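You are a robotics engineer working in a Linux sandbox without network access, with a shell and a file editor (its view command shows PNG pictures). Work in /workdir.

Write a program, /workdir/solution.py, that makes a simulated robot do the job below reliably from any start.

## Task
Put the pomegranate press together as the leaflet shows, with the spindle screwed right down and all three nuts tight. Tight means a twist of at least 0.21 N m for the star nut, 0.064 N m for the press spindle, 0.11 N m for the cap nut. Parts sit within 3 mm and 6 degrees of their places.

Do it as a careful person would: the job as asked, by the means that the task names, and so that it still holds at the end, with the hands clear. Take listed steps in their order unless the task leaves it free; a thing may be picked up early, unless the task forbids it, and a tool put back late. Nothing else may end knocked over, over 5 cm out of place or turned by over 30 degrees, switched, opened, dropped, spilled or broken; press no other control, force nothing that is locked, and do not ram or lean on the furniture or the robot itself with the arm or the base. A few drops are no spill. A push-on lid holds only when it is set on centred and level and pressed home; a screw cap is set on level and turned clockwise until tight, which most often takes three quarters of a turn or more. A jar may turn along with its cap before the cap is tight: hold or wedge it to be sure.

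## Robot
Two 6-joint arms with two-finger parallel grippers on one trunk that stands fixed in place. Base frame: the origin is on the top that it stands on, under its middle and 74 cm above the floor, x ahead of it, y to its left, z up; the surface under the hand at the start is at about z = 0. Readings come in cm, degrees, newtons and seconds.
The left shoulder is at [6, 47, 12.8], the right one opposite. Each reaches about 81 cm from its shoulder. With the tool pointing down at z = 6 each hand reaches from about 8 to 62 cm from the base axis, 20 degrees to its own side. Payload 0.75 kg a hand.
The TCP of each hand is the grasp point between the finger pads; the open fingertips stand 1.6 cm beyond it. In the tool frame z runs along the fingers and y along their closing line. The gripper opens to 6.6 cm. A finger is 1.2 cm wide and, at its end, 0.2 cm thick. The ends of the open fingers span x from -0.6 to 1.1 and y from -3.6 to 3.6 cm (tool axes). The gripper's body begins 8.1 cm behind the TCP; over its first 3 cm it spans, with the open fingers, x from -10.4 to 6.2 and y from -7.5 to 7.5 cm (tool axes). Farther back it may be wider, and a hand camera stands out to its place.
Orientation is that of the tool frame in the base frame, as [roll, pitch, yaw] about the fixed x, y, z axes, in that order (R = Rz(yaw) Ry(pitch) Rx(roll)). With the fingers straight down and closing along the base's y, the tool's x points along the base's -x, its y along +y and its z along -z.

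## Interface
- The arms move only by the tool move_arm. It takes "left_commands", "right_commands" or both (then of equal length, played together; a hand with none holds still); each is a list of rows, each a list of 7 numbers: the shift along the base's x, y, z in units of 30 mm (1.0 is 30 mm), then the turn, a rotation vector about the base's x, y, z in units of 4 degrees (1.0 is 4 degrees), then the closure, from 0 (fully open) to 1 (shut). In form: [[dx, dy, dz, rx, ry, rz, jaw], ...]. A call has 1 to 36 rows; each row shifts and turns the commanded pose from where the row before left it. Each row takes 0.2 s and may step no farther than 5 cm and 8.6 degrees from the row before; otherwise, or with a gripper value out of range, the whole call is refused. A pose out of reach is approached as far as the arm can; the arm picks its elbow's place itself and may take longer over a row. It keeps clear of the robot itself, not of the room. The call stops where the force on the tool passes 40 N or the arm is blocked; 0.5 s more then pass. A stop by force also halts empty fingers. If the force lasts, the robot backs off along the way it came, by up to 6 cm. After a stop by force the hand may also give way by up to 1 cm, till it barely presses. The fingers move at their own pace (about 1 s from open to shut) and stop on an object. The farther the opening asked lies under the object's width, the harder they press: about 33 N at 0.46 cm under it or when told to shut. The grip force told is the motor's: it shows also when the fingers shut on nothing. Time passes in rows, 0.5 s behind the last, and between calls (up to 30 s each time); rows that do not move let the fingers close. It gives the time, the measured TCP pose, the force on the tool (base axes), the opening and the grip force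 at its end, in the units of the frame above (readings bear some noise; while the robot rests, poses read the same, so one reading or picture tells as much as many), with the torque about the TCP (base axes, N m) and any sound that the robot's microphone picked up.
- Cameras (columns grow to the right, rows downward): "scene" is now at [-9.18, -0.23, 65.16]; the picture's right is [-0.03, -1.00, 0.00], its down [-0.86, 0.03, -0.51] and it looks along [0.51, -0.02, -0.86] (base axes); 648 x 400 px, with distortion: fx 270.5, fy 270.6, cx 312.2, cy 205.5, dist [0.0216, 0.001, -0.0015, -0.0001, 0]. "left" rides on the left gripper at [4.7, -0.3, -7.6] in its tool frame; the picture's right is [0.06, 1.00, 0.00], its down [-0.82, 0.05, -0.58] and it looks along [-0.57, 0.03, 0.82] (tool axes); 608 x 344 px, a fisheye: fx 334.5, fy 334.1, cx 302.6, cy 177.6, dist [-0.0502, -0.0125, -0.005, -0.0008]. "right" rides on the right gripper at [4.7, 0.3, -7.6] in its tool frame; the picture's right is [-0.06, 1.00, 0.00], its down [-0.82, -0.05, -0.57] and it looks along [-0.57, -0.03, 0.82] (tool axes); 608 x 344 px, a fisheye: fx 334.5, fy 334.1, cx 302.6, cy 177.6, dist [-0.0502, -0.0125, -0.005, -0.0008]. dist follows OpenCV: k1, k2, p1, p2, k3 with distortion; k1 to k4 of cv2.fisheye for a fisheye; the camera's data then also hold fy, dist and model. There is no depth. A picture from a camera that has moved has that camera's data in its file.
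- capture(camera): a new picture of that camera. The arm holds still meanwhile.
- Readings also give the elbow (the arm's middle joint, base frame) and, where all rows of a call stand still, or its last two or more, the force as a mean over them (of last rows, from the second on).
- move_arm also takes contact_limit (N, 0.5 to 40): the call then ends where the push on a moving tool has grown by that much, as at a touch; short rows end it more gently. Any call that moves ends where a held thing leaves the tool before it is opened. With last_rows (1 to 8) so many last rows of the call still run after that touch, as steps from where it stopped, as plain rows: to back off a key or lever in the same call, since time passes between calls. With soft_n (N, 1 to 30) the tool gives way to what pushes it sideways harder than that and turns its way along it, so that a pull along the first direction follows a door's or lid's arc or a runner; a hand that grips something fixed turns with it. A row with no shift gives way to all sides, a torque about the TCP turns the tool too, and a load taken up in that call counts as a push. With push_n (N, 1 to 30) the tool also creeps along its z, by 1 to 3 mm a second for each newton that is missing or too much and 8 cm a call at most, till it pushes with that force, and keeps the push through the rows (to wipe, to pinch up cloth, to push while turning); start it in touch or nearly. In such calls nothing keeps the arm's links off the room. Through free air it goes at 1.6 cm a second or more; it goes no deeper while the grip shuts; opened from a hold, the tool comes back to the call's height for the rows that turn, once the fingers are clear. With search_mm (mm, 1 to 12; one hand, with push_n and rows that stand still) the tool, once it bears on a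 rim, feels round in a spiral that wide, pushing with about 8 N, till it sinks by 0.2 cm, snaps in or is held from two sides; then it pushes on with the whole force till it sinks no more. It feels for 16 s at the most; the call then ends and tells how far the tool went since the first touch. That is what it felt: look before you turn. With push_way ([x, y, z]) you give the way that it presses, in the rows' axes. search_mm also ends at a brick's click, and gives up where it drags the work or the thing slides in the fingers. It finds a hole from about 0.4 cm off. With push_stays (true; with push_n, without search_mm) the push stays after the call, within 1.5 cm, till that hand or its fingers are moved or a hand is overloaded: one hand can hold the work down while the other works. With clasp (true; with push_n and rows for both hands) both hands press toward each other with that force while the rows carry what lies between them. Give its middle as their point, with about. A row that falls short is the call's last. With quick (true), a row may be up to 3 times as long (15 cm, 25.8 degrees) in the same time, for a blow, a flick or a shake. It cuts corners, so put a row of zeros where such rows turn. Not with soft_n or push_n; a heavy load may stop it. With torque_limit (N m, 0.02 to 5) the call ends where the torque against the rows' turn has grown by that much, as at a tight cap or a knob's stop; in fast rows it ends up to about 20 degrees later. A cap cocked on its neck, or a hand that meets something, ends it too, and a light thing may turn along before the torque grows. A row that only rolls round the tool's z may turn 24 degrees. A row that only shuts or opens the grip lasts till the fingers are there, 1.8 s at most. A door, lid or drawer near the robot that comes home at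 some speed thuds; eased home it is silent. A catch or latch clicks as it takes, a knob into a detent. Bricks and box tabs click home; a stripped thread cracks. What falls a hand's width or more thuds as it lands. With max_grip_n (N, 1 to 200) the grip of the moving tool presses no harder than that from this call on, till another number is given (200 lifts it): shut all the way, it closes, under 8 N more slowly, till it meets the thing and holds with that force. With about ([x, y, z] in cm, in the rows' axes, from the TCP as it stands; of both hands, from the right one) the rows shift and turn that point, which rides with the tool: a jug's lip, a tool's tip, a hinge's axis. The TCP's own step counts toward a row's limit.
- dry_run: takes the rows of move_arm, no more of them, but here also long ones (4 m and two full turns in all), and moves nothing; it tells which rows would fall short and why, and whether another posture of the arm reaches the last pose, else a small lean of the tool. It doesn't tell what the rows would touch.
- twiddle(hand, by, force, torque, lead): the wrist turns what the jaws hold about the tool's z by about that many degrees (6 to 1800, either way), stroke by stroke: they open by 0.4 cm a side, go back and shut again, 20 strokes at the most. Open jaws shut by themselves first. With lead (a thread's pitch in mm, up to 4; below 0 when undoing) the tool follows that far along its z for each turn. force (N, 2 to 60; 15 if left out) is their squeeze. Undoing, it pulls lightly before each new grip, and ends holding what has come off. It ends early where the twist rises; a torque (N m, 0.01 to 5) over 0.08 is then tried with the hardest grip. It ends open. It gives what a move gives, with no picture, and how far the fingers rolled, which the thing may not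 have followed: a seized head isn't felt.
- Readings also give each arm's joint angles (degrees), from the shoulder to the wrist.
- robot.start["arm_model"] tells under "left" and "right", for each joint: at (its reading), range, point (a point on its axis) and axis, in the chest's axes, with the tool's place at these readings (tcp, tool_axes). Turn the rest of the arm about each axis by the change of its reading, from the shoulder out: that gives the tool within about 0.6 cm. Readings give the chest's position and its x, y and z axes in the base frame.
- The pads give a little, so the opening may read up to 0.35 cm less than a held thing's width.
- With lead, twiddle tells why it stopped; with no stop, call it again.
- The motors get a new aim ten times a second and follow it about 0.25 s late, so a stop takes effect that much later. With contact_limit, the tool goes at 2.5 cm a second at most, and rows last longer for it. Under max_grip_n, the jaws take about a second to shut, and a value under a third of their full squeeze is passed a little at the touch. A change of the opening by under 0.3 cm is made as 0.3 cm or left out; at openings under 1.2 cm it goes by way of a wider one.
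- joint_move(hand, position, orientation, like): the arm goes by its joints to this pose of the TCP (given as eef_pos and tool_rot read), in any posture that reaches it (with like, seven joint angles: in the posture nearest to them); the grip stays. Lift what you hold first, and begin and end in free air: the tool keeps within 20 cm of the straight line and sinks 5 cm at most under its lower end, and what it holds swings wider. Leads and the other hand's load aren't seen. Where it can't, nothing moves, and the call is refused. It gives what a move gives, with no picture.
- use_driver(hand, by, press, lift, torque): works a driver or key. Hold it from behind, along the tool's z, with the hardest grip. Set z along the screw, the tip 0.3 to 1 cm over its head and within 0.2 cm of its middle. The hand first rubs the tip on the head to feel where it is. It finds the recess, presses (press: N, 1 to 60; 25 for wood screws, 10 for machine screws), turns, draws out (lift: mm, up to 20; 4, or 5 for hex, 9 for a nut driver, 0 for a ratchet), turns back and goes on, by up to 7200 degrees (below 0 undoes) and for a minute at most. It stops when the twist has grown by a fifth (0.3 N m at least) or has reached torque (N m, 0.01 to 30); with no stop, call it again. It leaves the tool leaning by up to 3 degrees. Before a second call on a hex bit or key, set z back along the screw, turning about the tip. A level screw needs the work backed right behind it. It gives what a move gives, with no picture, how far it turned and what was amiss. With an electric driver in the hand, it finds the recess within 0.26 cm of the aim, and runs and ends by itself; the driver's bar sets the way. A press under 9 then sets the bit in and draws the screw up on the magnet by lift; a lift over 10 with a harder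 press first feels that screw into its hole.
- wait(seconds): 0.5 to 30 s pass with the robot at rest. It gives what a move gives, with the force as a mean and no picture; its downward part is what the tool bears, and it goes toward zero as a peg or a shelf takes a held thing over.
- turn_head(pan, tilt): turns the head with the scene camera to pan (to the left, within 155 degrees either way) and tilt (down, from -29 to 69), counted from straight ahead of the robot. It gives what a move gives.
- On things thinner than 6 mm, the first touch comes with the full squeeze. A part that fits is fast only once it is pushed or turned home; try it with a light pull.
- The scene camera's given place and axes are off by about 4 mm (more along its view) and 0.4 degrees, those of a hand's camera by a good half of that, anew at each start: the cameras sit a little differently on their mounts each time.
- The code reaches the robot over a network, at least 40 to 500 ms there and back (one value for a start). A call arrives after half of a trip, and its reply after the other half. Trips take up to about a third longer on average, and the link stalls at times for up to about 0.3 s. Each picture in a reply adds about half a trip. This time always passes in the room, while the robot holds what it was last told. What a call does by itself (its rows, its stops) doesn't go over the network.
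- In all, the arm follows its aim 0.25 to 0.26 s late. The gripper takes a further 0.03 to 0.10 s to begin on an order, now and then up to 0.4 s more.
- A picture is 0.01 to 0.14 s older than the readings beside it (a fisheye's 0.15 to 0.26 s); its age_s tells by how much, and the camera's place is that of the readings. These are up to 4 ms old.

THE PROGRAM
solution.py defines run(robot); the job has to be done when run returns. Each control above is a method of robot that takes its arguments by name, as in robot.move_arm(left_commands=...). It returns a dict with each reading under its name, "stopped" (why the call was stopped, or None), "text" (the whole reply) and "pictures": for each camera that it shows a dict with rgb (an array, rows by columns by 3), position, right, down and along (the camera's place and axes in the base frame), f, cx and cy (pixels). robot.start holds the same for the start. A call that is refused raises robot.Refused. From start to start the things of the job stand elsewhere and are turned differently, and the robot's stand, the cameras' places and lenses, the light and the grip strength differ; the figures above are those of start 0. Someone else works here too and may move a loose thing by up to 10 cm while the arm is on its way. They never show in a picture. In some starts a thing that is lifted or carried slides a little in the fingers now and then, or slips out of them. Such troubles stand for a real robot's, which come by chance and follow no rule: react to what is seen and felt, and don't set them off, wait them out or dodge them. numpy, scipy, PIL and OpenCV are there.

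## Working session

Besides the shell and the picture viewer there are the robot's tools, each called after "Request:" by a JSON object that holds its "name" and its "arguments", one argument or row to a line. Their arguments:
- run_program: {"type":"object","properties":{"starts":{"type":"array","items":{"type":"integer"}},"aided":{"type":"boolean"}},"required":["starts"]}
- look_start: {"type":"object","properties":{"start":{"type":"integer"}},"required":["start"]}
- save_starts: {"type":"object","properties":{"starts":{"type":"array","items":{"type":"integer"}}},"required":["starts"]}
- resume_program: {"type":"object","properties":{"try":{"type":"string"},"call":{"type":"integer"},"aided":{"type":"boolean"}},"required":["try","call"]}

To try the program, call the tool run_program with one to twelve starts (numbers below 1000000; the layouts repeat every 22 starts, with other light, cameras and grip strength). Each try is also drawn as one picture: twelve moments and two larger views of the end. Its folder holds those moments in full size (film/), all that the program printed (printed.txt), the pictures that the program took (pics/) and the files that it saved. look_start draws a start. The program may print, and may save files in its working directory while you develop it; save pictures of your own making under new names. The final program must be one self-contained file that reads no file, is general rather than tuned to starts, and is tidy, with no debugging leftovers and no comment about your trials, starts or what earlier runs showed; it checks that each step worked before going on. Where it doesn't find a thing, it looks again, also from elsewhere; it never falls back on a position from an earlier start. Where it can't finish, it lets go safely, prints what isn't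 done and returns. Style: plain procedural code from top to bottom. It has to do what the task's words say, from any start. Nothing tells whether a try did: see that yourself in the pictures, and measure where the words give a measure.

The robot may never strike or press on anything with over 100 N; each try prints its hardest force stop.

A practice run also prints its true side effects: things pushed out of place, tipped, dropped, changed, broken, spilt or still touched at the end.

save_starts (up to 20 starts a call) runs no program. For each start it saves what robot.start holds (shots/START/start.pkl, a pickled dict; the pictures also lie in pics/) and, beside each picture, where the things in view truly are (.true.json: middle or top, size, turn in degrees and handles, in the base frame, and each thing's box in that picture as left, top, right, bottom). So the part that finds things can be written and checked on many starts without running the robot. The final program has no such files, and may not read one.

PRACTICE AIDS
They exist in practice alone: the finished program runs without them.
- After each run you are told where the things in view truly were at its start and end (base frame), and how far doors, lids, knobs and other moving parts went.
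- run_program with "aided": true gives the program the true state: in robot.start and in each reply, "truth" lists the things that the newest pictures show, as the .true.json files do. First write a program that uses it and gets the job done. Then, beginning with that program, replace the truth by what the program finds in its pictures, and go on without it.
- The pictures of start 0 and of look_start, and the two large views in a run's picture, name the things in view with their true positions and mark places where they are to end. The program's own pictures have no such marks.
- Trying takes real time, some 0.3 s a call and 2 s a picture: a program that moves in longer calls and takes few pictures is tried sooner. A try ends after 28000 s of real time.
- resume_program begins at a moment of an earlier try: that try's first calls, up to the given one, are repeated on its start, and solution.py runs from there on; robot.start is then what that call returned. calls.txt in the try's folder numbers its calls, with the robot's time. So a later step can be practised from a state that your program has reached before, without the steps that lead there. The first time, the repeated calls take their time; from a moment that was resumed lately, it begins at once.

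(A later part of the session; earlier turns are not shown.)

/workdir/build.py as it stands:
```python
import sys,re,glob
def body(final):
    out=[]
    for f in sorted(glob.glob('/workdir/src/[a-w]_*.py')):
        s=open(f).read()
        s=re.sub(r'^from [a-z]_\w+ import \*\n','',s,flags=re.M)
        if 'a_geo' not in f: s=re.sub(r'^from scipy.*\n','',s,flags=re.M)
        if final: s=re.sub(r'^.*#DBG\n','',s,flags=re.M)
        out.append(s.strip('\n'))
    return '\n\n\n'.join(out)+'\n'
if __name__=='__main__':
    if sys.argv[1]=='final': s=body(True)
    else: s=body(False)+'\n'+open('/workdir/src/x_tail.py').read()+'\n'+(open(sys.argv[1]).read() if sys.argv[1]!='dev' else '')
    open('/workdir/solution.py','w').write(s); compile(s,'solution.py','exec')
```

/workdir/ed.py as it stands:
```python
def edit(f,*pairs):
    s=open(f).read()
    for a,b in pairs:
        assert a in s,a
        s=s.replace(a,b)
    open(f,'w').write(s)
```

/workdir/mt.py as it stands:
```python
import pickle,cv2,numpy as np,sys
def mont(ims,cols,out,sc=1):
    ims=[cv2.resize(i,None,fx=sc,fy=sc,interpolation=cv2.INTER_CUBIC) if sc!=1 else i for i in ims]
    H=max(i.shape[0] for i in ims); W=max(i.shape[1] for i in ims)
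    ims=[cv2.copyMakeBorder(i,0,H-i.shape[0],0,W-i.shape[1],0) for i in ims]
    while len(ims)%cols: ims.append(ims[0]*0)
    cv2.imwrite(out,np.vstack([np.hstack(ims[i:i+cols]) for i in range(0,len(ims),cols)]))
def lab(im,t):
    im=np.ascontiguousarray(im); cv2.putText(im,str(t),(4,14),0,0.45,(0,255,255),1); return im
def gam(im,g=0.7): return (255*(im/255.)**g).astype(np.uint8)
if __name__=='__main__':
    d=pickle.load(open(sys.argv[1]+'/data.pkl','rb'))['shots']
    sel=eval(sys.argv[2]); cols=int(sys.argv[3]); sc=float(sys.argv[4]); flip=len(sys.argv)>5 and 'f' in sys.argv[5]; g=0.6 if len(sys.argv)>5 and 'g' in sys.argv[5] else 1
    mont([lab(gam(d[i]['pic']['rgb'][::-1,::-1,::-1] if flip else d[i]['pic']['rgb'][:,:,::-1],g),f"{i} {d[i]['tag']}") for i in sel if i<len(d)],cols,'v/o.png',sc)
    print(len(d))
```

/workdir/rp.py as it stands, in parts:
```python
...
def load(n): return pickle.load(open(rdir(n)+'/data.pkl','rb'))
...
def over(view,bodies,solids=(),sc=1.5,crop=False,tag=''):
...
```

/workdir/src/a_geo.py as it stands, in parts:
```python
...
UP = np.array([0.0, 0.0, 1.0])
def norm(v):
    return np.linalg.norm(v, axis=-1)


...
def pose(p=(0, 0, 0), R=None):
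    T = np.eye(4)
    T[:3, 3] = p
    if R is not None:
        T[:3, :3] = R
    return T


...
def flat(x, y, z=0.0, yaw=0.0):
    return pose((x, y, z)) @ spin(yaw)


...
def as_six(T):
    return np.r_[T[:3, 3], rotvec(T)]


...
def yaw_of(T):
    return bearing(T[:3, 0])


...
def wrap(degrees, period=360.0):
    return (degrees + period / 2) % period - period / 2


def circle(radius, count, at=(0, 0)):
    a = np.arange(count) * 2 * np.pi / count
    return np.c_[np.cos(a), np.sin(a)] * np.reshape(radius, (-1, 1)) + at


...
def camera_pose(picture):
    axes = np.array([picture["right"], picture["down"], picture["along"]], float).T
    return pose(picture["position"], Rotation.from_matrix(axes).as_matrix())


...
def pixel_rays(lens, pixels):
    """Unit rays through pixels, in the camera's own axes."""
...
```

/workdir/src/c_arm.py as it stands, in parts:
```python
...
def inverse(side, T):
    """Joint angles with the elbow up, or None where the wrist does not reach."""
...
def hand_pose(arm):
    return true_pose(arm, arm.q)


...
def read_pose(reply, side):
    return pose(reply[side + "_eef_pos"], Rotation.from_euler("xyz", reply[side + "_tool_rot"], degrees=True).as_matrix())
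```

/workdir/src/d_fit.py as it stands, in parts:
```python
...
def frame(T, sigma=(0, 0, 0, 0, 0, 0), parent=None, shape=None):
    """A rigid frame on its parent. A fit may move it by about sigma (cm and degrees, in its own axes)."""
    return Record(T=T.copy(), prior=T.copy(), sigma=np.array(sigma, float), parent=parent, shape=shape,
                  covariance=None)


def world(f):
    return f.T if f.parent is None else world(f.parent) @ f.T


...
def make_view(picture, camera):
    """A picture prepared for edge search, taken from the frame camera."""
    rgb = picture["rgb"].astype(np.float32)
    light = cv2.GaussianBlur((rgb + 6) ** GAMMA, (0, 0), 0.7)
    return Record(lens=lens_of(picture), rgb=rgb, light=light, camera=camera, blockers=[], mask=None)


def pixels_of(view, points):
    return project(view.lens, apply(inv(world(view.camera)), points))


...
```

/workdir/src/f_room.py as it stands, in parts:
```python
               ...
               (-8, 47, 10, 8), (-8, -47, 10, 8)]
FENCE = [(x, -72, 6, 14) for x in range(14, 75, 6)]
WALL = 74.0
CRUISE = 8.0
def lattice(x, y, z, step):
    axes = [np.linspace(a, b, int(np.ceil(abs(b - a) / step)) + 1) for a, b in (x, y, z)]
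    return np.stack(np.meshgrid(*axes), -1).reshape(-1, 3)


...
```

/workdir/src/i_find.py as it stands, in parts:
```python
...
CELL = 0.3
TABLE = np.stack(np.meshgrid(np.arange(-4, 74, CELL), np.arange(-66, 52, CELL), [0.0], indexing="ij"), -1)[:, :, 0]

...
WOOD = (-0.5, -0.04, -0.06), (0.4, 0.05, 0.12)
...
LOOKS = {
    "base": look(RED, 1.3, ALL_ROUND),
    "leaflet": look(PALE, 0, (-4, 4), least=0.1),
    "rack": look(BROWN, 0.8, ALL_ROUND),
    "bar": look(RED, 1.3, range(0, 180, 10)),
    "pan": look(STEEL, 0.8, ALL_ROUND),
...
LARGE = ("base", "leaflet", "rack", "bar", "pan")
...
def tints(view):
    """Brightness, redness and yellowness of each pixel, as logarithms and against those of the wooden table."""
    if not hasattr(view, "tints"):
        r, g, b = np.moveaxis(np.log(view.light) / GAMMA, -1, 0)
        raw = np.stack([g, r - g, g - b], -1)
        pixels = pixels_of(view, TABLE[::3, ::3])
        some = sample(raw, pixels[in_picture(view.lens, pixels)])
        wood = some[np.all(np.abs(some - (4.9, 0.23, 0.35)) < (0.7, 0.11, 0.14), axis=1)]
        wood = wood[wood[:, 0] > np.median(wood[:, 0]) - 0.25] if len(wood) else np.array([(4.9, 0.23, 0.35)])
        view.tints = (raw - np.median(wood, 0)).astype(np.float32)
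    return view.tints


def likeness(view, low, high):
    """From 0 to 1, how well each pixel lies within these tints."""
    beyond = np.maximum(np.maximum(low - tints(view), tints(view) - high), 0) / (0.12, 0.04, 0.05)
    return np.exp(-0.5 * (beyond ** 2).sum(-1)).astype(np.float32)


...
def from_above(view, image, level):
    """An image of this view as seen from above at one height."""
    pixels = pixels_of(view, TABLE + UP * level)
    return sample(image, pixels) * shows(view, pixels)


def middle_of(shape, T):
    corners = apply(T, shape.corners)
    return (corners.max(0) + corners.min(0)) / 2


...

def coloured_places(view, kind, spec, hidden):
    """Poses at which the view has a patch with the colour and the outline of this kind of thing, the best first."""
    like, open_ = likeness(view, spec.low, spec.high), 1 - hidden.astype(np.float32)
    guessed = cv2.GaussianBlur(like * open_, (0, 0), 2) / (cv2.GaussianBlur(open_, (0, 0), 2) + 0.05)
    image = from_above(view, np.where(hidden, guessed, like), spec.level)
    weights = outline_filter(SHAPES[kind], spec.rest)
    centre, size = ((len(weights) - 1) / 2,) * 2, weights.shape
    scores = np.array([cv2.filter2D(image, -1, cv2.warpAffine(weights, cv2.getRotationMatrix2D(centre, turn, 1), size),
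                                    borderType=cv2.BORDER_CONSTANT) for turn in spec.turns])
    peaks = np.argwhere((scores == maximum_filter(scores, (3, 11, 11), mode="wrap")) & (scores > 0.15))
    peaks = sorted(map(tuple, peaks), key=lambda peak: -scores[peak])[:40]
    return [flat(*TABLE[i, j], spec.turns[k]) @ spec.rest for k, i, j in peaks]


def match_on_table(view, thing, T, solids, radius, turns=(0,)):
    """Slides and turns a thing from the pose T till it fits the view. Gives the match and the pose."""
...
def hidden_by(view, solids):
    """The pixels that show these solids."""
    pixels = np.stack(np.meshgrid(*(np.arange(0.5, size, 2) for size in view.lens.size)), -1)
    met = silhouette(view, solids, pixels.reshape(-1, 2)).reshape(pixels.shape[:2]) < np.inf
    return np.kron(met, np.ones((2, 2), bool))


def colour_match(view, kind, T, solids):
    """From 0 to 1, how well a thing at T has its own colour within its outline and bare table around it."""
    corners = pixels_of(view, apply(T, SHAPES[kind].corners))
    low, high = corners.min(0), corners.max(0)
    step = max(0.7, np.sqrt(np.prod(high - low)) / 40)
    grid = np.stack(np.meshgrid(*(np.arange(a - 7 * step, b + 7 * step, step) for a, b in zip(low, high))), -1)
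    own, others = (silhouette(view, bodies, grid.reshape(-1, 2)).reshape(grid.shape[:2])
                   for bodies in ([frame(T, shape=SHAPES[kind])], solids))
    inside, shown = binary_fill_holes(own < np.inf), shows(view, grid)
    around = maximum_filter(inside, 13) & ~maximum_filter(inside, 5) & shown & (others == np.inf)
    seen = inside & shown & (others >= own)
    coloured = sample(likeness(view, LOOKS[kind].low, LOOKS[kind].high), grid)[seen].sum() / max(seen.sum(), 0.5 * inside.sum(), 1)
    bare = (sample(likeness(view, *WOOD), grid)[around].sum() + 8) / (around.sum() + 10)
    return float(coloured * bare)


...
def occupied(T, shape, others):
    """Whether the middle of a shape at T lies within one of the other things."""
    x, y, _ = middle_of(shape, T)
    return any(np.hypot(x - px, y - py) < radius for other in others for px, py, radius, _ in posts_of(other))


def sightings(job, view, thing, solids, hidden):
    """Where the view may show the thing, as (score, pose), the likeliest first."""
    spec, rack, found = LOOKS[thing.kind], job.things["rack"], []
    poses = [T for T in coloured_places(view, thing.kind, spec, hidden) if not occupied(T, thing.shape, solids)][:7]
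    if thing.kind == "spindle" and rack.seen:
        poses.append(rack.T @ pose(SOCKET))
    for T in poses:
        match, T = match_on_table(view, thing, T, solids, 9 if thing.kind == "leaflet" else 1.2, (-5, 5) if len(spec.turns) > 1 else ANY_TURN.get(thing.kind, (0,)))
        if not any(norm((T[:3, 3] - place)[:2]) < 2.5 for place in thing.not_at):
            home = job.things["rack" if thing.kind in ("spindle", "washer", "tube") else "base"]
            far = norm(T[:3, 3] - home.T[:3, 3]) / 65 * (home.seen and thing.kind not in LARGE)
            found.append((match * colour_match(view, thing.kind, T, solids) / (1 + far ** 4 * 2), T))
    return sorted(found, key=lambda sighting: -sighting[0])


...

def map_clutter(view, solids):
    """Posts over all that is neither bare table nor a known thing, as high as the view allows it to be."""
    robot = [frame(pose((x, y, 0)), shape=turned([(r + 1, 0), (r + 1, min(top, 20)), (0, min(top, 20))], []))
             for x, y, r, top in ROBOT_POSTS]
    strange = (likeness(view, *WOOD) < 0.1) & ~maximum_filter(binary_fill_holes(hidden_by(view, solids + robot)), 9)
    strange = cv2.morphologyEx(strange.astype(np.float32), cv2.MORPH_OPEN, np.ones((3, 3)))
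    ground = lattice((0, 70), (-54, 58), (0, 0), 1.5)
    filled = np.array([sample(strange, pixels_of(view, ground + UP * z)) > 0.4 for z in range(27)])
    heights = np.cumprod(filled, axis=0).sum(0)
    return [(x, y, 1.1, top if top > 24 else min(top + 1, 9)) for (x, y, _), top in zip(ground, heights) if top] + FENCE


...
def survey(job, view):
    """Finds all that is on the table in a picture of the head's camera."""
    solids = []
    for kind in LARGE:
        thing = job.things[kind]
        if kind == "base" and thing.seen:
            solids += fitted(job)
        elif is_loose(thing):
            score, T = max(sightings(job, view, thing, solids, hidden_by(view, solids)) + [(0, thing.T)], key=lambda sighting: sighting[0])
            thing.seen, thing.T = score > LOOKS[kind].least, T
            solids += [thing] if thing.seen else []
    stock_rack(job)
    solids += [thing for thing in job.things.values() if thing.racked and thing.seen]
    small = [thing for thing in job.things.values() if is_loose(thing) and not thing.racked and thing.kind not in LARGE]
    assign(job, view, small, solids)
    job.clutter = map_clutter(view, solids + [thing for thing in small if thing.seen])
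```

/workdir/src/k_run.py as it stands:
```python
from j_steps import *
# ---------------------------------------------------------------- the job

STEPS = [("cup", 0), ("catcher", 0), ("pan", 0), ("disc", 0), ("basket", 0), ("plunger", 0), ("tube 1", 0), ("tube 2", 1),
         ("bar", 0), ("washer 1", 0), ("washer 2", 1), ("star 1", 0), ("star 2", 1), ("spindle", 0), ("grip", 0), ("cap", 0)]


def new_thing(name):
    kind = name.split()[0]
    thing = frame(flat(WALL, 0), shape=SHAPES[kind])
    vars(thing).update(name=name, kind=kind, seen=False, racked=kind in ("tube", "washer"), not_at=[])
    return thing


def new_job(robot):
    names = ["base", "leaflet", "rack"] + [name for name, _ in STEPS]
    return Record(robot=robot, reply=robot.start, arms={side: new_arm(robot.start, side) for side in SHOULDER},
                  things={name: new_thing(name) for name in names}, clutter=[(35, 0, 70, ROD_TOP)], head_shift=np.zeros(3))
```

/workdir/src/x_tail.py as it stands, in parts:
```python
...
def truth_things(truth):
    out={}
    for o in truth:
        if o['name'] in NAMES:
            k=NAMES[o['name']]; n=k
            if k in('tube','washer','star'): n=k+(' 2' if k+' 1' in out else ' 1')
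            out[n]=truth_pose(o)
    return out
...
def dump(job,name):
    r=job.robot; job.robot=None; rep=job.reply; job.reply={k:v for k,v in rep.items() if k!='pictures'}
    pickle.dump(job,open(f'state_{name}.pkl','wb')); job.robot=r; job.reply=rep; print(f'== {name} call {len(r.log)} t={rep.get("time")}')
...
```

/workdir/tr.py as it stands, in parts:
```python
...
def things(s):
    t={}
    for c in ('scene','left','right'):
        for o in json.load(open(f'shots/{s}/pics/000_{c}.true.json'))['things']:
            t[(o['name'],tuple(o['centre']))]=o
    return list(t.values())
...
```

```bash
cd /workdir && cat > t4.py <<'E'
from rp import *
import rp,tr,time,sys
rp.search=plain_search
def data(k): return load((18 if k<11 else 19,44+k))
def truth_all(k):
    d=data(k); objs={}
    for o in tr.things(k)+[o for s in d['shots'] for o in s['truth']]: objs[(o['name'],tuple(np.round(np.array(o['centre'])/1.5)))]=o
    L=[]
    for o in objs.values():
        if not any(o['name']==p['name'] and norm(np.array(o['centre'])-p['centre'])<1 for p in L): L.append(o)
    T=truth_things(L)
    a,b=T['tube 1'],T['tube 2']
    if (b-a)[:3,3]@a[:3,0]<0: a=b
    T['rack']=flat(*a[:2,3],0,yaw_of(a))@pose((10.5,0,0))
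    for o in L:
        if o['name']=='press spindle': T['spindle']=pose(o['centre'])
    return T
def views(k): return [make_view(s['pic'],frame(camera_pose(s['pic']))) for s in data(k)['shots']]
def offline(k,i=0):
    d=pickle.load(open(f'shots/{k}/start.pkl','rb')); v=views(k)[i]
    job=new_job(Record(start=d)); last=data(k)['log'][-2][2]
    for h,a in job.arms.items(): a.q=inverse(h,read_pose(last,h)); a.hand.T=hand_pose(a)
    survey(job,v); return job,v
if __name__=='__main__':
  t0=time.time(); ims=[]
  for k in eval(sys.argv[1]):
    job,v=offline(k,int(sys.argv[2]) if len(sys.argv)>2 else 0); T=truth_all(k); sh=(T['base']-job.things['base'].T)[:2,3]; E=[]; bad=[]
    for n,th in job.things.items():
        tru=[X for m,X in T.items() if m.split()[0]==th.kind]
        if not th.seen: bad.append(n+' unseen'); continue
        if n=='leaflet': bad.append(as_six(th.T)[[0,1,5]].round().astype(int).tolist())
        if n=='cap' and not tru: bad.append('cap?')
        if not tru or th.kind=='washer': continue
        mid=middle_of(th.shape,th.T) if th.kind=='spindle' else th.T[:3,3]
        e,X=min(((norm(mid[:2]+sh-X[:2,3]),X) for X in tru),key=lambda a:a[0]); E.append(e)
        if e>1.5 or (th.kind in('base','pan','rack','bar') and abs(wrap(yaw_of(th.T)-yaw_of(X),180 if th.kind=='bar' else 360))>6): bad.append(f'{n} {e:.1f} at {mid[:2].round()}')
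    print(k,'err',np.percentile(E,[50,85]),bad,len(job.clutter),{k:round(float(v),2) for k,v in job.scores.items() if v<.27})
    im=over(v,[t for t in job.things.values() if t.seen],sc=1.4,tag=k)
    for x,y,r,top in job.clutter: cv2.circle(im,tuple((pixels_of(v,np.array([x,y,0.]))*1.4).astype(int)),2,(255,255,0) if top<5 else (255,0,0) if top<10 else (0,0,255),-1)
    cv2.imwrite(f'v/det{k}.png',im)
    th=job.things; job.robot=None; job.reply=None; pickle.dump(job,open(f'v/job{k}.pkl','wb'))
  print(time.time()-t0)
E
cat > both.sh <<'E'
(OMP_NUM_THREADS=1 python $1 'range(0,11)' $2 > v/a.txt 2>&1 & OMP_NUM_THREADS=1 python $1 'range(11,22)' $2 > v/b.txt 2>&1; wait); cat v/a.txt v/b.txt
E
sh both.sh t4.py 0; sh both.sh t4.py 1
```

```text
0 err [0.22 0.4 ] [[49, 10, -1], 'bar unseen', 'spindle 1.5 at [ 44. -37.]', 'cap?'] 259 {'spindle': 0.13}
1 err [0.27 0.39] [[48, 6, 3], 'cup 30.8 at [15. 22.]', 'disc 32.1 at [10. -9.]', 'cap?'] 230 {'spindle': 0.17, 'cup': 0.19}
2 err [0.14 0.31] [[48, -7, 4], 'cup unseen', 'catcher 21.7 at [ 23. -54.]'] 501 {'spindle': 0.23}
3 err [0.28 0.42] [[54, 6, 2]] 234 {'spindle': 0.14}
4 err [0.25 0.49] [[54, -1, -3]] 247 {}
5 err [0.22 0.38] [[54, 3, -1]] 250 {}
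6 err [0.26 0.34] [[50, -5, 0], 'spindle unseen', 'cap?'] 307 {}
7 err [0.1  0.18] [[54, 5, -3], 'cap?'] 231 {'spindle': 0.24, 'grip': 0.26}
8 err [0.32 0.44] [[48, 13, -1], 'spindle 2.4 at [ 47. -35.]', 'cap?'] 253 {'spindle': 0.15}
9 err [0.22 0.42] [[50, 9, 1], 'spindle 3.9 at [ 48. -40.]', 'cap unseen'] 238 {'spindle': 0.09}
10 err [0.18 0.25] [[55, 5, -2]] 243 {'spindle': 0.23}
73.27599048614502
11 err [0.18 0.32] [[54, 4, 0]] 246 {'spindle': 0.14}
12 err [0.25 0.38] [[49, 10, -2], 'cap?'] 233 {}
13 err [0.18 0.25] [[53, 16, -5], 'cap?'] 250 {}
14 err [0.12 0.4 ] [[54, 9, -3], 'star 2 unseen', 'spindle unseen'] 253 {'cup': 0.25}
15 err [0.15 0.28] [[51, 9, 2], 'cap?'] 251 {'spindle': 0.22, 'grip': 0.2}
16 err [0.2  0.36] [[49, 12, -2], 'cap?'] 233 {'spindle': 0.17}
17 err [0.11 0.13] [[54, 5, 0], 'cap?'] 242 {'spindle': 0.23}
18 err [0.25 0.35] [[55, 9, -1], 'star 2 unseen', 'cap?'] 249 {'spindle': 0.21}
19 err [0.33 0.41] [[49, 9, -1], 'spindle unseen', 'cap?'] 254 {'cup': 0.24}
20 err [0.24 0.39] [[56, 11, 0], 'cap?'] 221 {'spindle': 0.1, 'cap': 0.23}
21 err [0.13 0.3 ] [[49, 4, -5], 'cup unseen', 'cap?'] 250 {}
72.49433517456055
0 err [0.22 0.39] [[49, 10, -1], 'bar unseen', 'spindle 1.7 at [ 44. -38.]', 'cap?'] 338 {'spindle': 0.13}
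1 err [0.13 0.2 ] [[48, 6, 3], 'cup unseen', 'cap?'] 261 {}
2 err [0.08 0.22] [[48, -7, 4]] 688 {'spindle': 0.23}
3 err [0.29 0.44] [[55, 6, 2]] 197 {'spindle': 0.15}
4 err [0.27 0.39] [[54, -1, -4]] 184 {'spindle': 0.26}
5 err [0.18 0.5 ] [[54, 3, -1], 'cup unseen', 'catcher 31.6 at [ 13. -29.]'] 136 {'cup': 0.21}
6 err [0.35 0.43] [[50, -5, 0], 'cap?'] 229 {}
7 err [0.13 0.2 ] [[54, 5, -3], 'cap?'] 182 {'spindle': 0.25}
8 err [0.34 0.39] [[48, 13, -1], 'cap?'] 271 {'spindle': 0.2}
9 err [0.28 0.57] [[50, 9, 1], 'spindle 3.7 at [ 48. -41.]', 'cap unseen'] 245 {'spindle': 0.09}
10 err [0.22 0.34] [[55, 5, -2]] 197 {'spindle': 0.26}
72.50968647003174
11 err [0.19 0.37] [[54, 4, 0]] 212 {'spindle': 0.14}
12 err [0.18 0.29] [[49, 10, -2], 'spindle 3.1 at [ 41. -34.]', 'cap?'] 190 {'spindle': 0.12}
13 err [0.18 0.28] [[54, 16, -5], 'cup unseen', 'spindle 2.2 at [ 60. -37.]', 'cap?'] 277 {'spindle': 0.17, 'cup': 0.2}
14 err [0.12 0.5 ] [[54, 9, -2], 'star 2 unseen', 'spindle 1.8 at [ 52. -34.]'] 257 {'spindle': 0.26, 'cup': 0.25}
15 err [0.17 0.25] [[51, 9, 2], 'cap?'] 239 {'spindle': 0.22, 'grip': 0.2}
16 err [0.27 0.42] [[50, 12, -2], 'cap?'] 365 {'spindle': 0.13}
17 err [0.1  0.15] [[54, 5, 0], 'cap?'] 211 {'spindle': 0.21}
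18 err [0.22 0.3 ] [[55, 9, -1], 'cap?'] 255 {'spindle': 0.19}
19 err [0.41 0.51] [[49, 9, -1], 'cap?'] 328 {'cup': 0.25}
20 err [0.35 0.47] [[57, 10, 0], 'spindle 1.8 at [ 63. -33.]', 'cap?'] 119 {'spindle': 0.16, 'cap': 0.22}
21 err [0.11 0.21] [[49, 4, -5], 'cup unseen', 'cap?'] 444 {'spindle': 0.23}
72.99922466278076
```

```bash
cd /workdir && cat > dv.py <<'E'
import sys,cv2
from mt import mont
ks=eval(sys.argv[1]); mont([cv2.imread(f'v/det{k}.png')[::-1,::-1][60:440].copy()[::-1,::-1] if 0 else cv2.imread(f'v/det{k}.png')[90:470] for k in ks],2,'v/o.png')
E
python dv.py '[0,1,5,13,21,9]'
```

```text
(no output)
```

View /workdir/v/o.png

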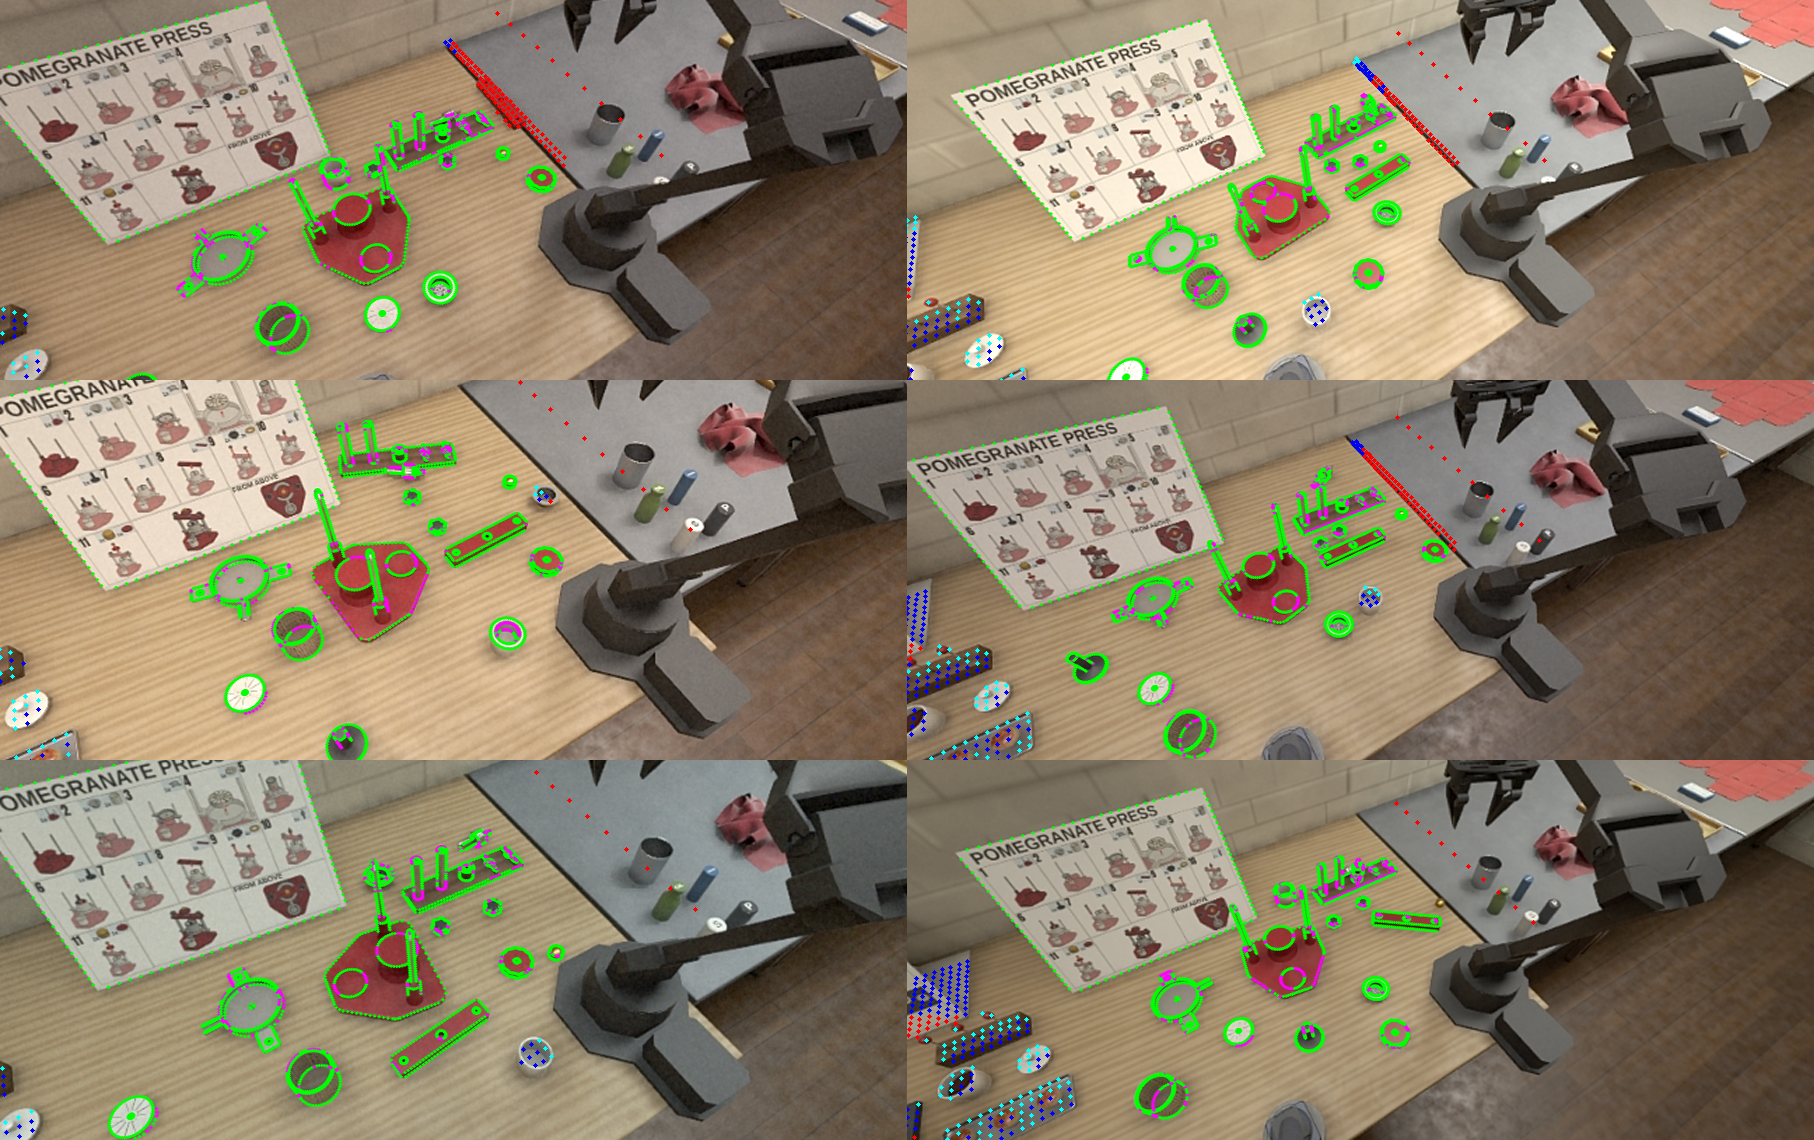

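```bash
cd /workdir && cat > t6.py <<'E'
from t4 import *
ims=[]
for k in range(22):
    v=views(k)[0]; T=truth_all(k); job=pickle.load(open(f'v/job{k}.pkl','rb')); sh=(T['base']-job.things['base'].T)[:3,3]*(1,1,0); out=[]
    for n in ('cup','catcher'):
        th=job.things[n]; P=flat(*(T[n][:3,3]-sh)[:2]); solids=[job.things['base']]
        for kind in ('cup','catcher'):
            m,Q=match_on_table(v,job.things[kind],P,solids,1.2); out+=[f'{n}/{kind} {m:.2f} {colour_match(v,kind,Q,solids):.2f}']
        c=pixels_of(v,P[:3,3]+UP*1.5).astype(int); ims.append(cv2.resize(v.rgb[c[1]-20:c[1]+20,c[0]-20:c[0]+20,::-1].astype(np.uint8),None,fx=4,fy=4,interpolation=cv2.INTER_CUBIC))
    w=from_above(v,likeness(v,*WOOD),0)[100:230].mean(0); 
    print(k,out,'edge',TABLE[0,np.argmax(w>.4),1].round())
mont(ims[::2]+ims[1::2],11,'v/o.png')
E
python t6.py
```

```text
0 ['cup/cup 0.40 0.71', 'cup/catcher 0.49 0.79', 'catcher/cup 0.41 0.87', 'catcher/catcher 0.69 0.98'] edge -51.0
1 ['cup/cup 0.48 0.96', 'cup/catcher 0.43 0.98', 'catcher/cup 0.44 0.74', 'catcher/catcher 0.69 0.99'] edge -53.0
2 ['cup/cup 0.54 0.70', 'cup/catcher 0.38 0.92', 'catcher/cup 0.36 0.09', 'catcher/catcher 0.71 0.29'] edge -66.0
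3 ['cup/cup 0.38 0.81', 'cup/catcher 0.46 0.89', 'catcher/cup 0.33 0.41', 'catcher/catcher 0.59 0.92'] edge -56.0
4 ['cup/cup 0.44 0.48', 'cup/catcher 0.51 0.63', 'catcher/cup 0.39 0.44', 'catcher/catcher 0.63 0.88'] edge -56.0
5 ['cup/cup 0.53 0.91', 'cup/catcher 0.31 0.95', 'catcher/cup 0.33 0.33', 'catcher/catcher 0.58 0.66'] edge -58.0
6 ['cup/cup 0.48 0.76', 'cup/catcher 0.41 0.94', 'catcher/cup 0.37 0.23', 'catcher/catcher 0.45 0.67'] edge -62.0
7 ['cup/cup 0.45 0.86', 'cup/catcher 0.41 0.97', 'catcher/cup 0.37 0.25', 'catcher/catcher 0.44 0.77'] edge -57.0
8 ['cup/cup 0.44 0.83', 'cup/catcher 0.45 0.97', 'catcher/cup 0.34 0.33', 'catcher/catcher 0.39 0.74'] edge -52.0
9 ['cup/cup 0.39 0.73', 'cup/catcher 0.50 0.95', 'catcher/cup 0.45 0.85', 'catcher/catcher 0.69 0.99'] edge -57.0
10 ['cup/cup 0.54 0.81', 'cup/catcher 0.37 0.92', 'catcher/cup 0.35 0.55', 'catcher/catcher 0.69 0.95'] edge -57.0
11 ['cup/cup 0.39 0.81', 'cup/catcher 0.42 0.96', 'catcher/cup 0.42 0.93', 'catcher/catcher 0.66 0.99'] edge -58.0
12 ['cup/cup 0.46 0.80', 'cup/catcher 0.49 0.93', 'catcher/cup 0.42 0.88', 'catcher/catcher 0.70 0.99'] edge -52.0
13 ['cup/cup 0.46 0.87', 'cup/catcher 0.45 0.95', 'catcher/cup 0.45 0.85', 'catcher/catcher 0.67 0.99'] edge -52.0
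14 ['cup/cup 0.40 0.80', 'cup/catcher 0.46 0.93', 'catcher/cup 0.38 0.55', 'catcher/catcher 0.66 0.99'] edge -57.0
15 ['cup/cup 0.42 0.66', 'cup/catcher 0.51 0.80', 'catcher/cup 0.40 0.72', 'catcher/catcher 0.64 0.98'] edge -52.0
16 ['cup/cup 0.48 0.93', 'cup/catcher 0.37 0.96', 'catcher/cup 0.33 0.30', 'catcher/catcher 0.48 0.82'] edge -51.0
17 ['cup/cup 0.41 0.89', 'cup/catcher 0.47 0.93', 'catcher/cup 0.42 0.45', 'catcher/catcher 0.47 0.83'] edge -57.0
18 ['cup/cup 0.37 0.82', 'cup/catcher 0.43 0.96', 'catcher/cup 0.39 0.94', 'catcher/catcher 0.68 0.98'] edge -52.0
19 ['cup/cup 0.39 0.54', 'cup/catcher 0.44 0.76', 'catcher/cup 0.40 0.68', 'catcher/catcher 0.64 0.99'] edge -52.0
20 ['cup/cup 0.51 0.87', 'cup/catcher 0.35 0.97', 'catcher/cup 0.33 0.48', 'catcher/catcher 0.65 0.85'] edge -52.0
21 ['cup/cup 0.55 0.93', 'cup/catcher 0.32 0.92', 'catcher/cup 0.29 0.41', 'catcher/catcher 0.44 0.81'] edge -56.0
```

View /workdir/v/o.png

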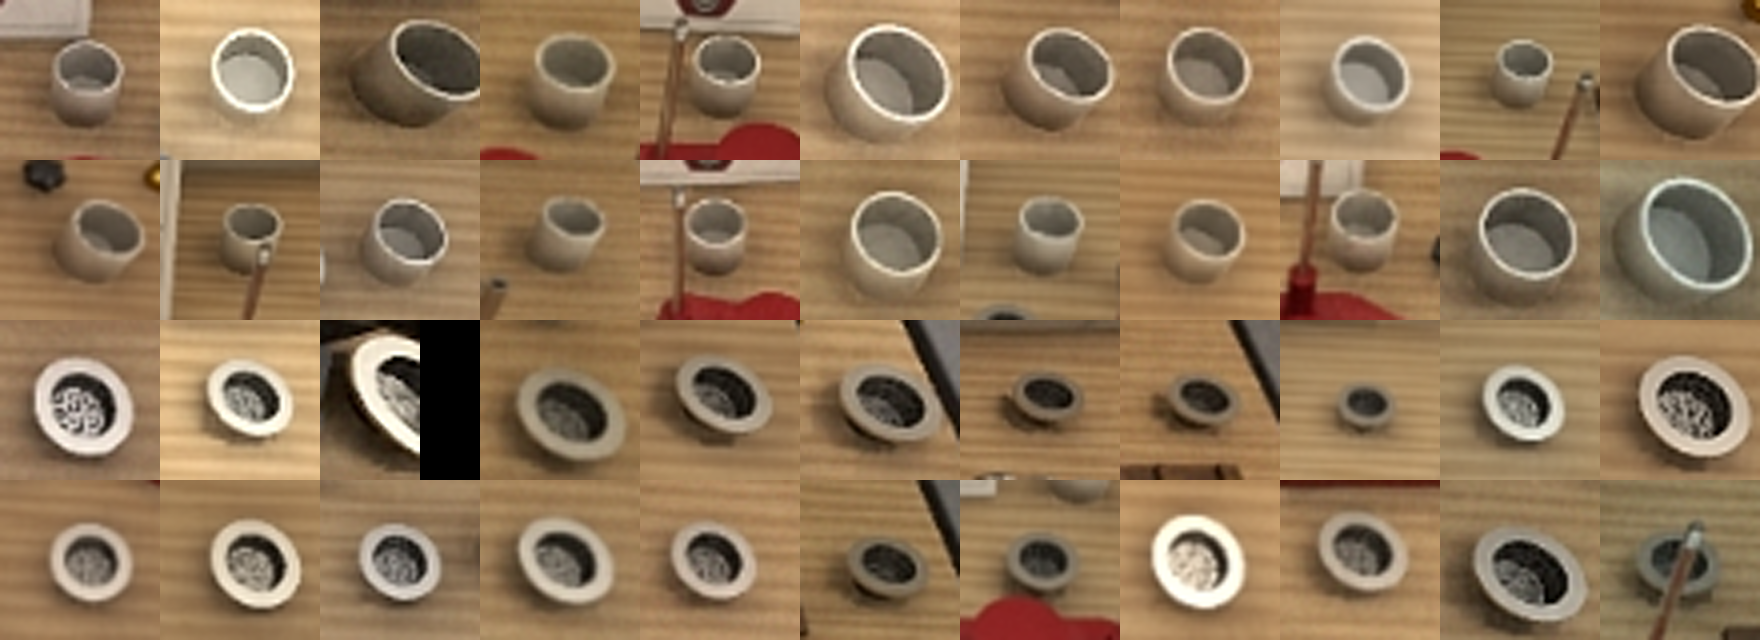

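```bash
cd /workdir && cat > t6.py <<'E'
from t4 import *
for k,i,n in ((1,1,'cup'),(21,0,'cup'),(13,1,'cup'),(5,1,'cup'),(0,0,'bar'),(9,0,'cap'),(14,0,'star 2'),(18,0,'star 2')):
    v=views(k)[i]; T=truth_all(k); job=pickle.load(open(f'v/job{k}.pkl','rb')); sh=(T['base']-job.things['base'].T)[:3,3]*(1,1,0); out=[]
    th=job.things[n]; solids=[job.things[m] for m in LARGE if m!=n and job.things[m].seen]
    print(k,n,[(X[:3,3]-sh)[:2] for m,X in T.items() if m.split()[0]==th.kind])
    for P in [P for P in coloured_places(v,th.kind,LOOKS[th.kind],hidden_by(v,solids)) if not occupied(P,th.shape,solids)][:7]:
        m,Q=match_on_table(v,th,P,solids,1.2); print('   ',P[:2,3],Q[:2,3],round(m,2),round(colour_match(v,th.kind,Q,solids),2),end='')
    print()
E
python t6.py
```

```text
1 cup [array([ 8.5 , -8.53])]
    [29.6 39.6] [29.45 39.49] 0.3 0.59    [14.6 21.3] [14.12 21.03] 0.2 0.72    [  1.7 -63.9] [  1.85 -65.15] 0.16 0.01    [ 10.1 -63.9] [  9.96 -64.81] 0.16 0.01    [ 71.6 -63.9] [ 71.32 -65.02] 0.09 0.06    [29.3 47.7] [30.16 49.16] 0.17 0.5    [71.6 49.5] [71.8  49.35] 0.07 0.66
21 cup [array([  5.2 , -28.34])]
    [30.2 35.4] [30.23 35.44] 0.3 0.69    [ -1.9 -50.4] [ -1.81 -50.48] 0.13 0.05    [ -2.2 -45.9] [ -3.17 -45.35] 0.25 0.01    [29.9 44.1] [31.58 45.71] 0.32 0.45    [  2.3 -54.6] [  2.33 -55.05] 0.16 0.05    [25.1 23.1] [24.79 22.98] 0.23 0.88    [ 11.6 -59.4] [ 11.64 -59.37] 0.11 0.01
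13 cup [array([ 19.63, -26.79])]
    [35.  39.6] [35.1  39.51] 0.32 0.55    [34.7 48.3] [36.22 49.23] 0.2 0.47    [22.7 15.9] [22.85 16.  ] 0.25 0.87    [71.9 43.8] [72.17 43.39] 0.12 0.33    [ -2.2 -49.8] [ -2.36 -49.58] 0.13 0.01    [71.9 -8.7] [71.96 -9.08] 0.12 0.36    [ -2.5 -46.5] [ -3.28 -45.87] 0.2 0.01
5 cup [array([ 12.31, -28.54])]
    [35.3 34.5] [35.19 34.56] 0.28 0.54    [22.7  8.7] [23.19  8.85] 0.24 0.89    [71.9 34.2] [72.56 34.6 ] 0.11 0.37    [ -2.2 -51.6] [ -2.05 -51.81] 0.15 0.05    [ 71.9 -21.6] [ 69.82 -22.17] 0.18 0.18    [24.5 35.7] [24.86 35.28] 0.13 0.35    [ 71.6 -26.1] [ 69.81 -22.85] 0.21 0.16
0 bar [array([ 43.95, -51.52])]
    [ 43.4 -51.3] [ 43.33 -51.24] 0.54 0.35    [ 24.2 -49.2] [ 23.01 -49.03] 0.15 0.12    [ 17.9 -41.7] [ 19.3  -41.64] 0.14 0.19    [ 22.4 -47.1] [ 23.8  -46.95] 0.14 0.16    [ 19.7 -43.8] [ 18.45 -44.09] 0.16 0.14
9 cap [array([ 30.26, -55.09])]
    [ 30.5 -54.9] [ 30.76 -55.25] 0.4 0.5    [47.3 38.7] [47.08 38.79] 0.31 0.15    [44.3 39. ] [44.3  39.43] 0.26 0.09
14 star 2 [array([ 46.45, -12.81]), array([ 46.65, -23.81])]
    [ 46.7 -23.7] [ 46.72 -23.4 ] 0.44 0.76    [ 29.9 -64.8] [ 29.81 -65.49] 0.11 0.02    [26.  33.3] [28.48 35.48] 0.32 0.0    [ 72.5 -64.8] [ 73.29 -65.39] 0.1 0.03    [ 72.5 -57.3] [ 72.53 -57.07] 0.24 0.29    [-2.8 50.7] [-1.92 50.15] 0.04 0.01    [27.8  2.7] [27.74  2.81] 0.28 0.35
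18 star 2 [array([ 49.58, -18.95]), array([ 39.28, -38.15])]
    [ 39.2 -37.8] [ 39.09 -37.76] 0.48 0.73    [29.9 49.8] [29.62 49.66] 0.17 0.39    [ 28.1 -25.5] [ 27.48 -25.84] 0.31 0.26    [ 20.6 -57.6] [ 20.35 -59.  ] 0.23 0.01    [29.6 43.2] [29.54 41.14] 0.25 0.17    [ 71.3 -64.8] [ 71.13 -64.75] 0.08 0.02    [25.4 50.4] [26.44 51.45] 0.13 0.1
```

```bash
cd /workdir && python - <<'E'
from ed import edit
edit('src/i_find.py',
("""        view.tints = (raw - np.median(wood, 0)).astype(np.float32)
    return view.tints
""","""        view.tints = (raw - np.median(wood, 0)).astype(np.float32)
        for _ in range(2):
            bare = likeness(view, *WOOD)[::4, ::4, None]
            drift = cv2.GaussianBlur(view.tints[::4, ::4] * bare, (0, 0), 6) / (cv2.GaussianBlur(bare, (0, 0), 6)[..., None] + 0.05)
            view.tints -= cv2.resize(drift, tuple(view.lens.size))
    return view.tints
"""),
("""    peaks = np.argwhere((scores == maximum_filter(scores, (3, 11, 11), mode="wrap")) & (scores > 0.15))
""","""    on_table = (TABLE[..., 1] > edge - 1) & (TABLE[..., 0] < WALL - 4)
    peaks = np.argwhere((scores == maximum_filter(scores, (3, 11, 11), mode="wrap")) & (scores > 0.15) & on_table)
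"""),
("def coloured_places(view, kind, spec, hidden):","def coloured_places(view, kind, spec, hidden, edge):"),
("coloured_places(view, thing.kind, spec, hidden) if","coloured_places(view, thing.kind, spec, hidden, job.edge) if"),
("def colour_match(view, kind, T, solids):","def colour_match(view, kind, T, solids, edge):"),
("colour_match(view, thing.kind, T, solids)","colour_match(view, thing.kind, T, solids, job.edge)"),
("""& shown & (others == np.inf)
""","""& shown & (others == np.inf)
    around &= on_floor(view, grid)[..., 1] > edge + 1
"""),
("def middle_of(shape, T):",'''def on_floor(view, pixels):
    """The points of the table's plane that these pixels show."""
    camera = world(view.camera)
    rays = pixel_rays(view.lens, pixels) @ camera[:3, :3].T
    return (camera[:3, 3] + rays * camera[2, 3] / np.maximum(-rays[:, 2:], 0.01)).reshape(pixels.shape[:-1] + (3,))


def table_edge(view):
    """Where the wooden table ends on the right."""
    wood = from_above(view, likeness(view, *WOOD), 0)[(TABLE[:, 0, 0] > 26) & (TABLE[:, 0, 0] < 66)]
    return float(TABLE[0, np.argmax(wood.mean(0) > 0.4), 1])


def middle_of(shape, T):'''),
("np.arange(-66, 52, CELL)","np.arange(-75, 52, CELL)"),
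("def map_clutter(view, solids):","def map_clutter(view, solids, edge):"),
("lattice((0, 70), (-54, 58), (0, 0), 1.5)","lattice((0, 70), (edge + 3, 58), (0, 0), 1.5)"),
("    return [(x, y, 1.1, top if top > 24 else min(top + 1, 9)) for (x, y, _), top in zip(ground, heights) if top] + FENCE",
 "    fence = [(x, edge - 17, 6, 14) for x in range(14, 75, 6)]\n    return [(x, y, 1.1, top if top > 24 else min(top + 1, 9)) for (x, y, _), top in zip(ground, heights) if top] + fence"),
("[thing for thing in small if thing.seen])","[thing for thing in small if thing.seen], job.edge)"),
("""    solids = []
    for kind in LARGE:""","""    solids, job.edge = [], table_edge(view)
    for kind in LARGE:"""),
)
edit('src/f_room.py',("FENCE = [(x, -72, 6, 14) for x in range(14, 75, 6)]\n",""))
edit('src/k_run.py',("head_shift=np.zeros(3))","head_shift=np.zeros(3), edge=0.0)"))
edit('t4.py',("len(job.clutter),{","len(job.clutter),round(job.edge),{"))
E
sh both.sh t4.py 0; python dv.py '[0,2,6,8,14,19]'
```

```text
0 err [0.23 0.36] [[49, 10, -1], 'cap?'] 153 -51 {'spindle': 0.17}
1 err [0.19 0.3 ] [[48, 6, 3], 'cap?'] 152 -53 {'spindle': 0.19}
2 err [0.13 0.18] [[48, -7, 4], 'catcher unseen', 'spindle unseen'] 446 -72 {}
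3 err [0.26 0.42] [[54, 6, 2]] 200 -56 {'spindle': 0.14}
4 err [0.25 0.49] [[54, -1, -3]] 221 -56 {}
5 err [0.19 0.33] [[54, 3, -1], 'spindle unseen'] 225 -58 {}
6 err [0.26 0.34] [[50, -5, 0], 'spindle unseen', 'cap?'] 271 -62 {}
7 err [0.09 0.15] [[54, 5, -3], 'spindle unseen', 'cap?'] 202 -57 {'grip': 0.26}
8 err [0.32 0.44] [[48, 13, -1], 'spindle 2.4 at [ 47. -35.]', 'cap?'] 151 -52 {'spindle': 0.18}
9 err [0.27 0.57] [[50, 9, 1], 'spindle 3.9 at [ 48. -40.]'] 212 -57 {'spindle': 0.1, 'cap': 0.23}
10 err [0.18 0.25] [[55, 5, -2]] 209 -57 {'spindle': 0.25}
85.57157039642334
11 err [0.18 0.32] [[54, 4, 0]] 210 -58 {'spindle': 0.14}
12 err [0.25 0.37] [[49, 10, -2], 'spindle 2.9 at [ 42. -35.]', 'cap?'] 141 -52 {'spindle': 0.14}
13 err [0.18 0.25] [[53, 16, -5], 'cap?'] 163 -52 {}
14 err [0.12 0.4 ] [[54, 9, -3], 'star 2 unseen', 'spindle unseen'] 221 -57 {'cup': 0.25}
15 err [0.15 0.28] [[51, 9, 2], 'cap?'] 158 -52 {'spindle': 0.25}
16 err [0.2  0.36] [[49, 12, -2], 'cap?'] 134 -51 {'spindle': 0.18}
17 err [0.11 0.13] [[54, 5, 0], 'cap?'] 211 -57 {'spindle': 0.25}
18 err [0.25 0.35] [[55, 9, -1], 'star 2 unseen', 'cap?'] 161 -52 {'spindle': 0.22}
19 err [0.33 0.41] [[49, 9, -1], 'spindle unseen', 'cap?'] 148 -52 {'cup': 0.26}
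20 err [0.25 0.39] [[56, 11, 0], 'cap?'] 131 -52 {'spindle': 0.12}
21 err [0.15 0.29] [[49, 4, -5], 'cap?'] 207 -56 {}
83.30671668052673
```

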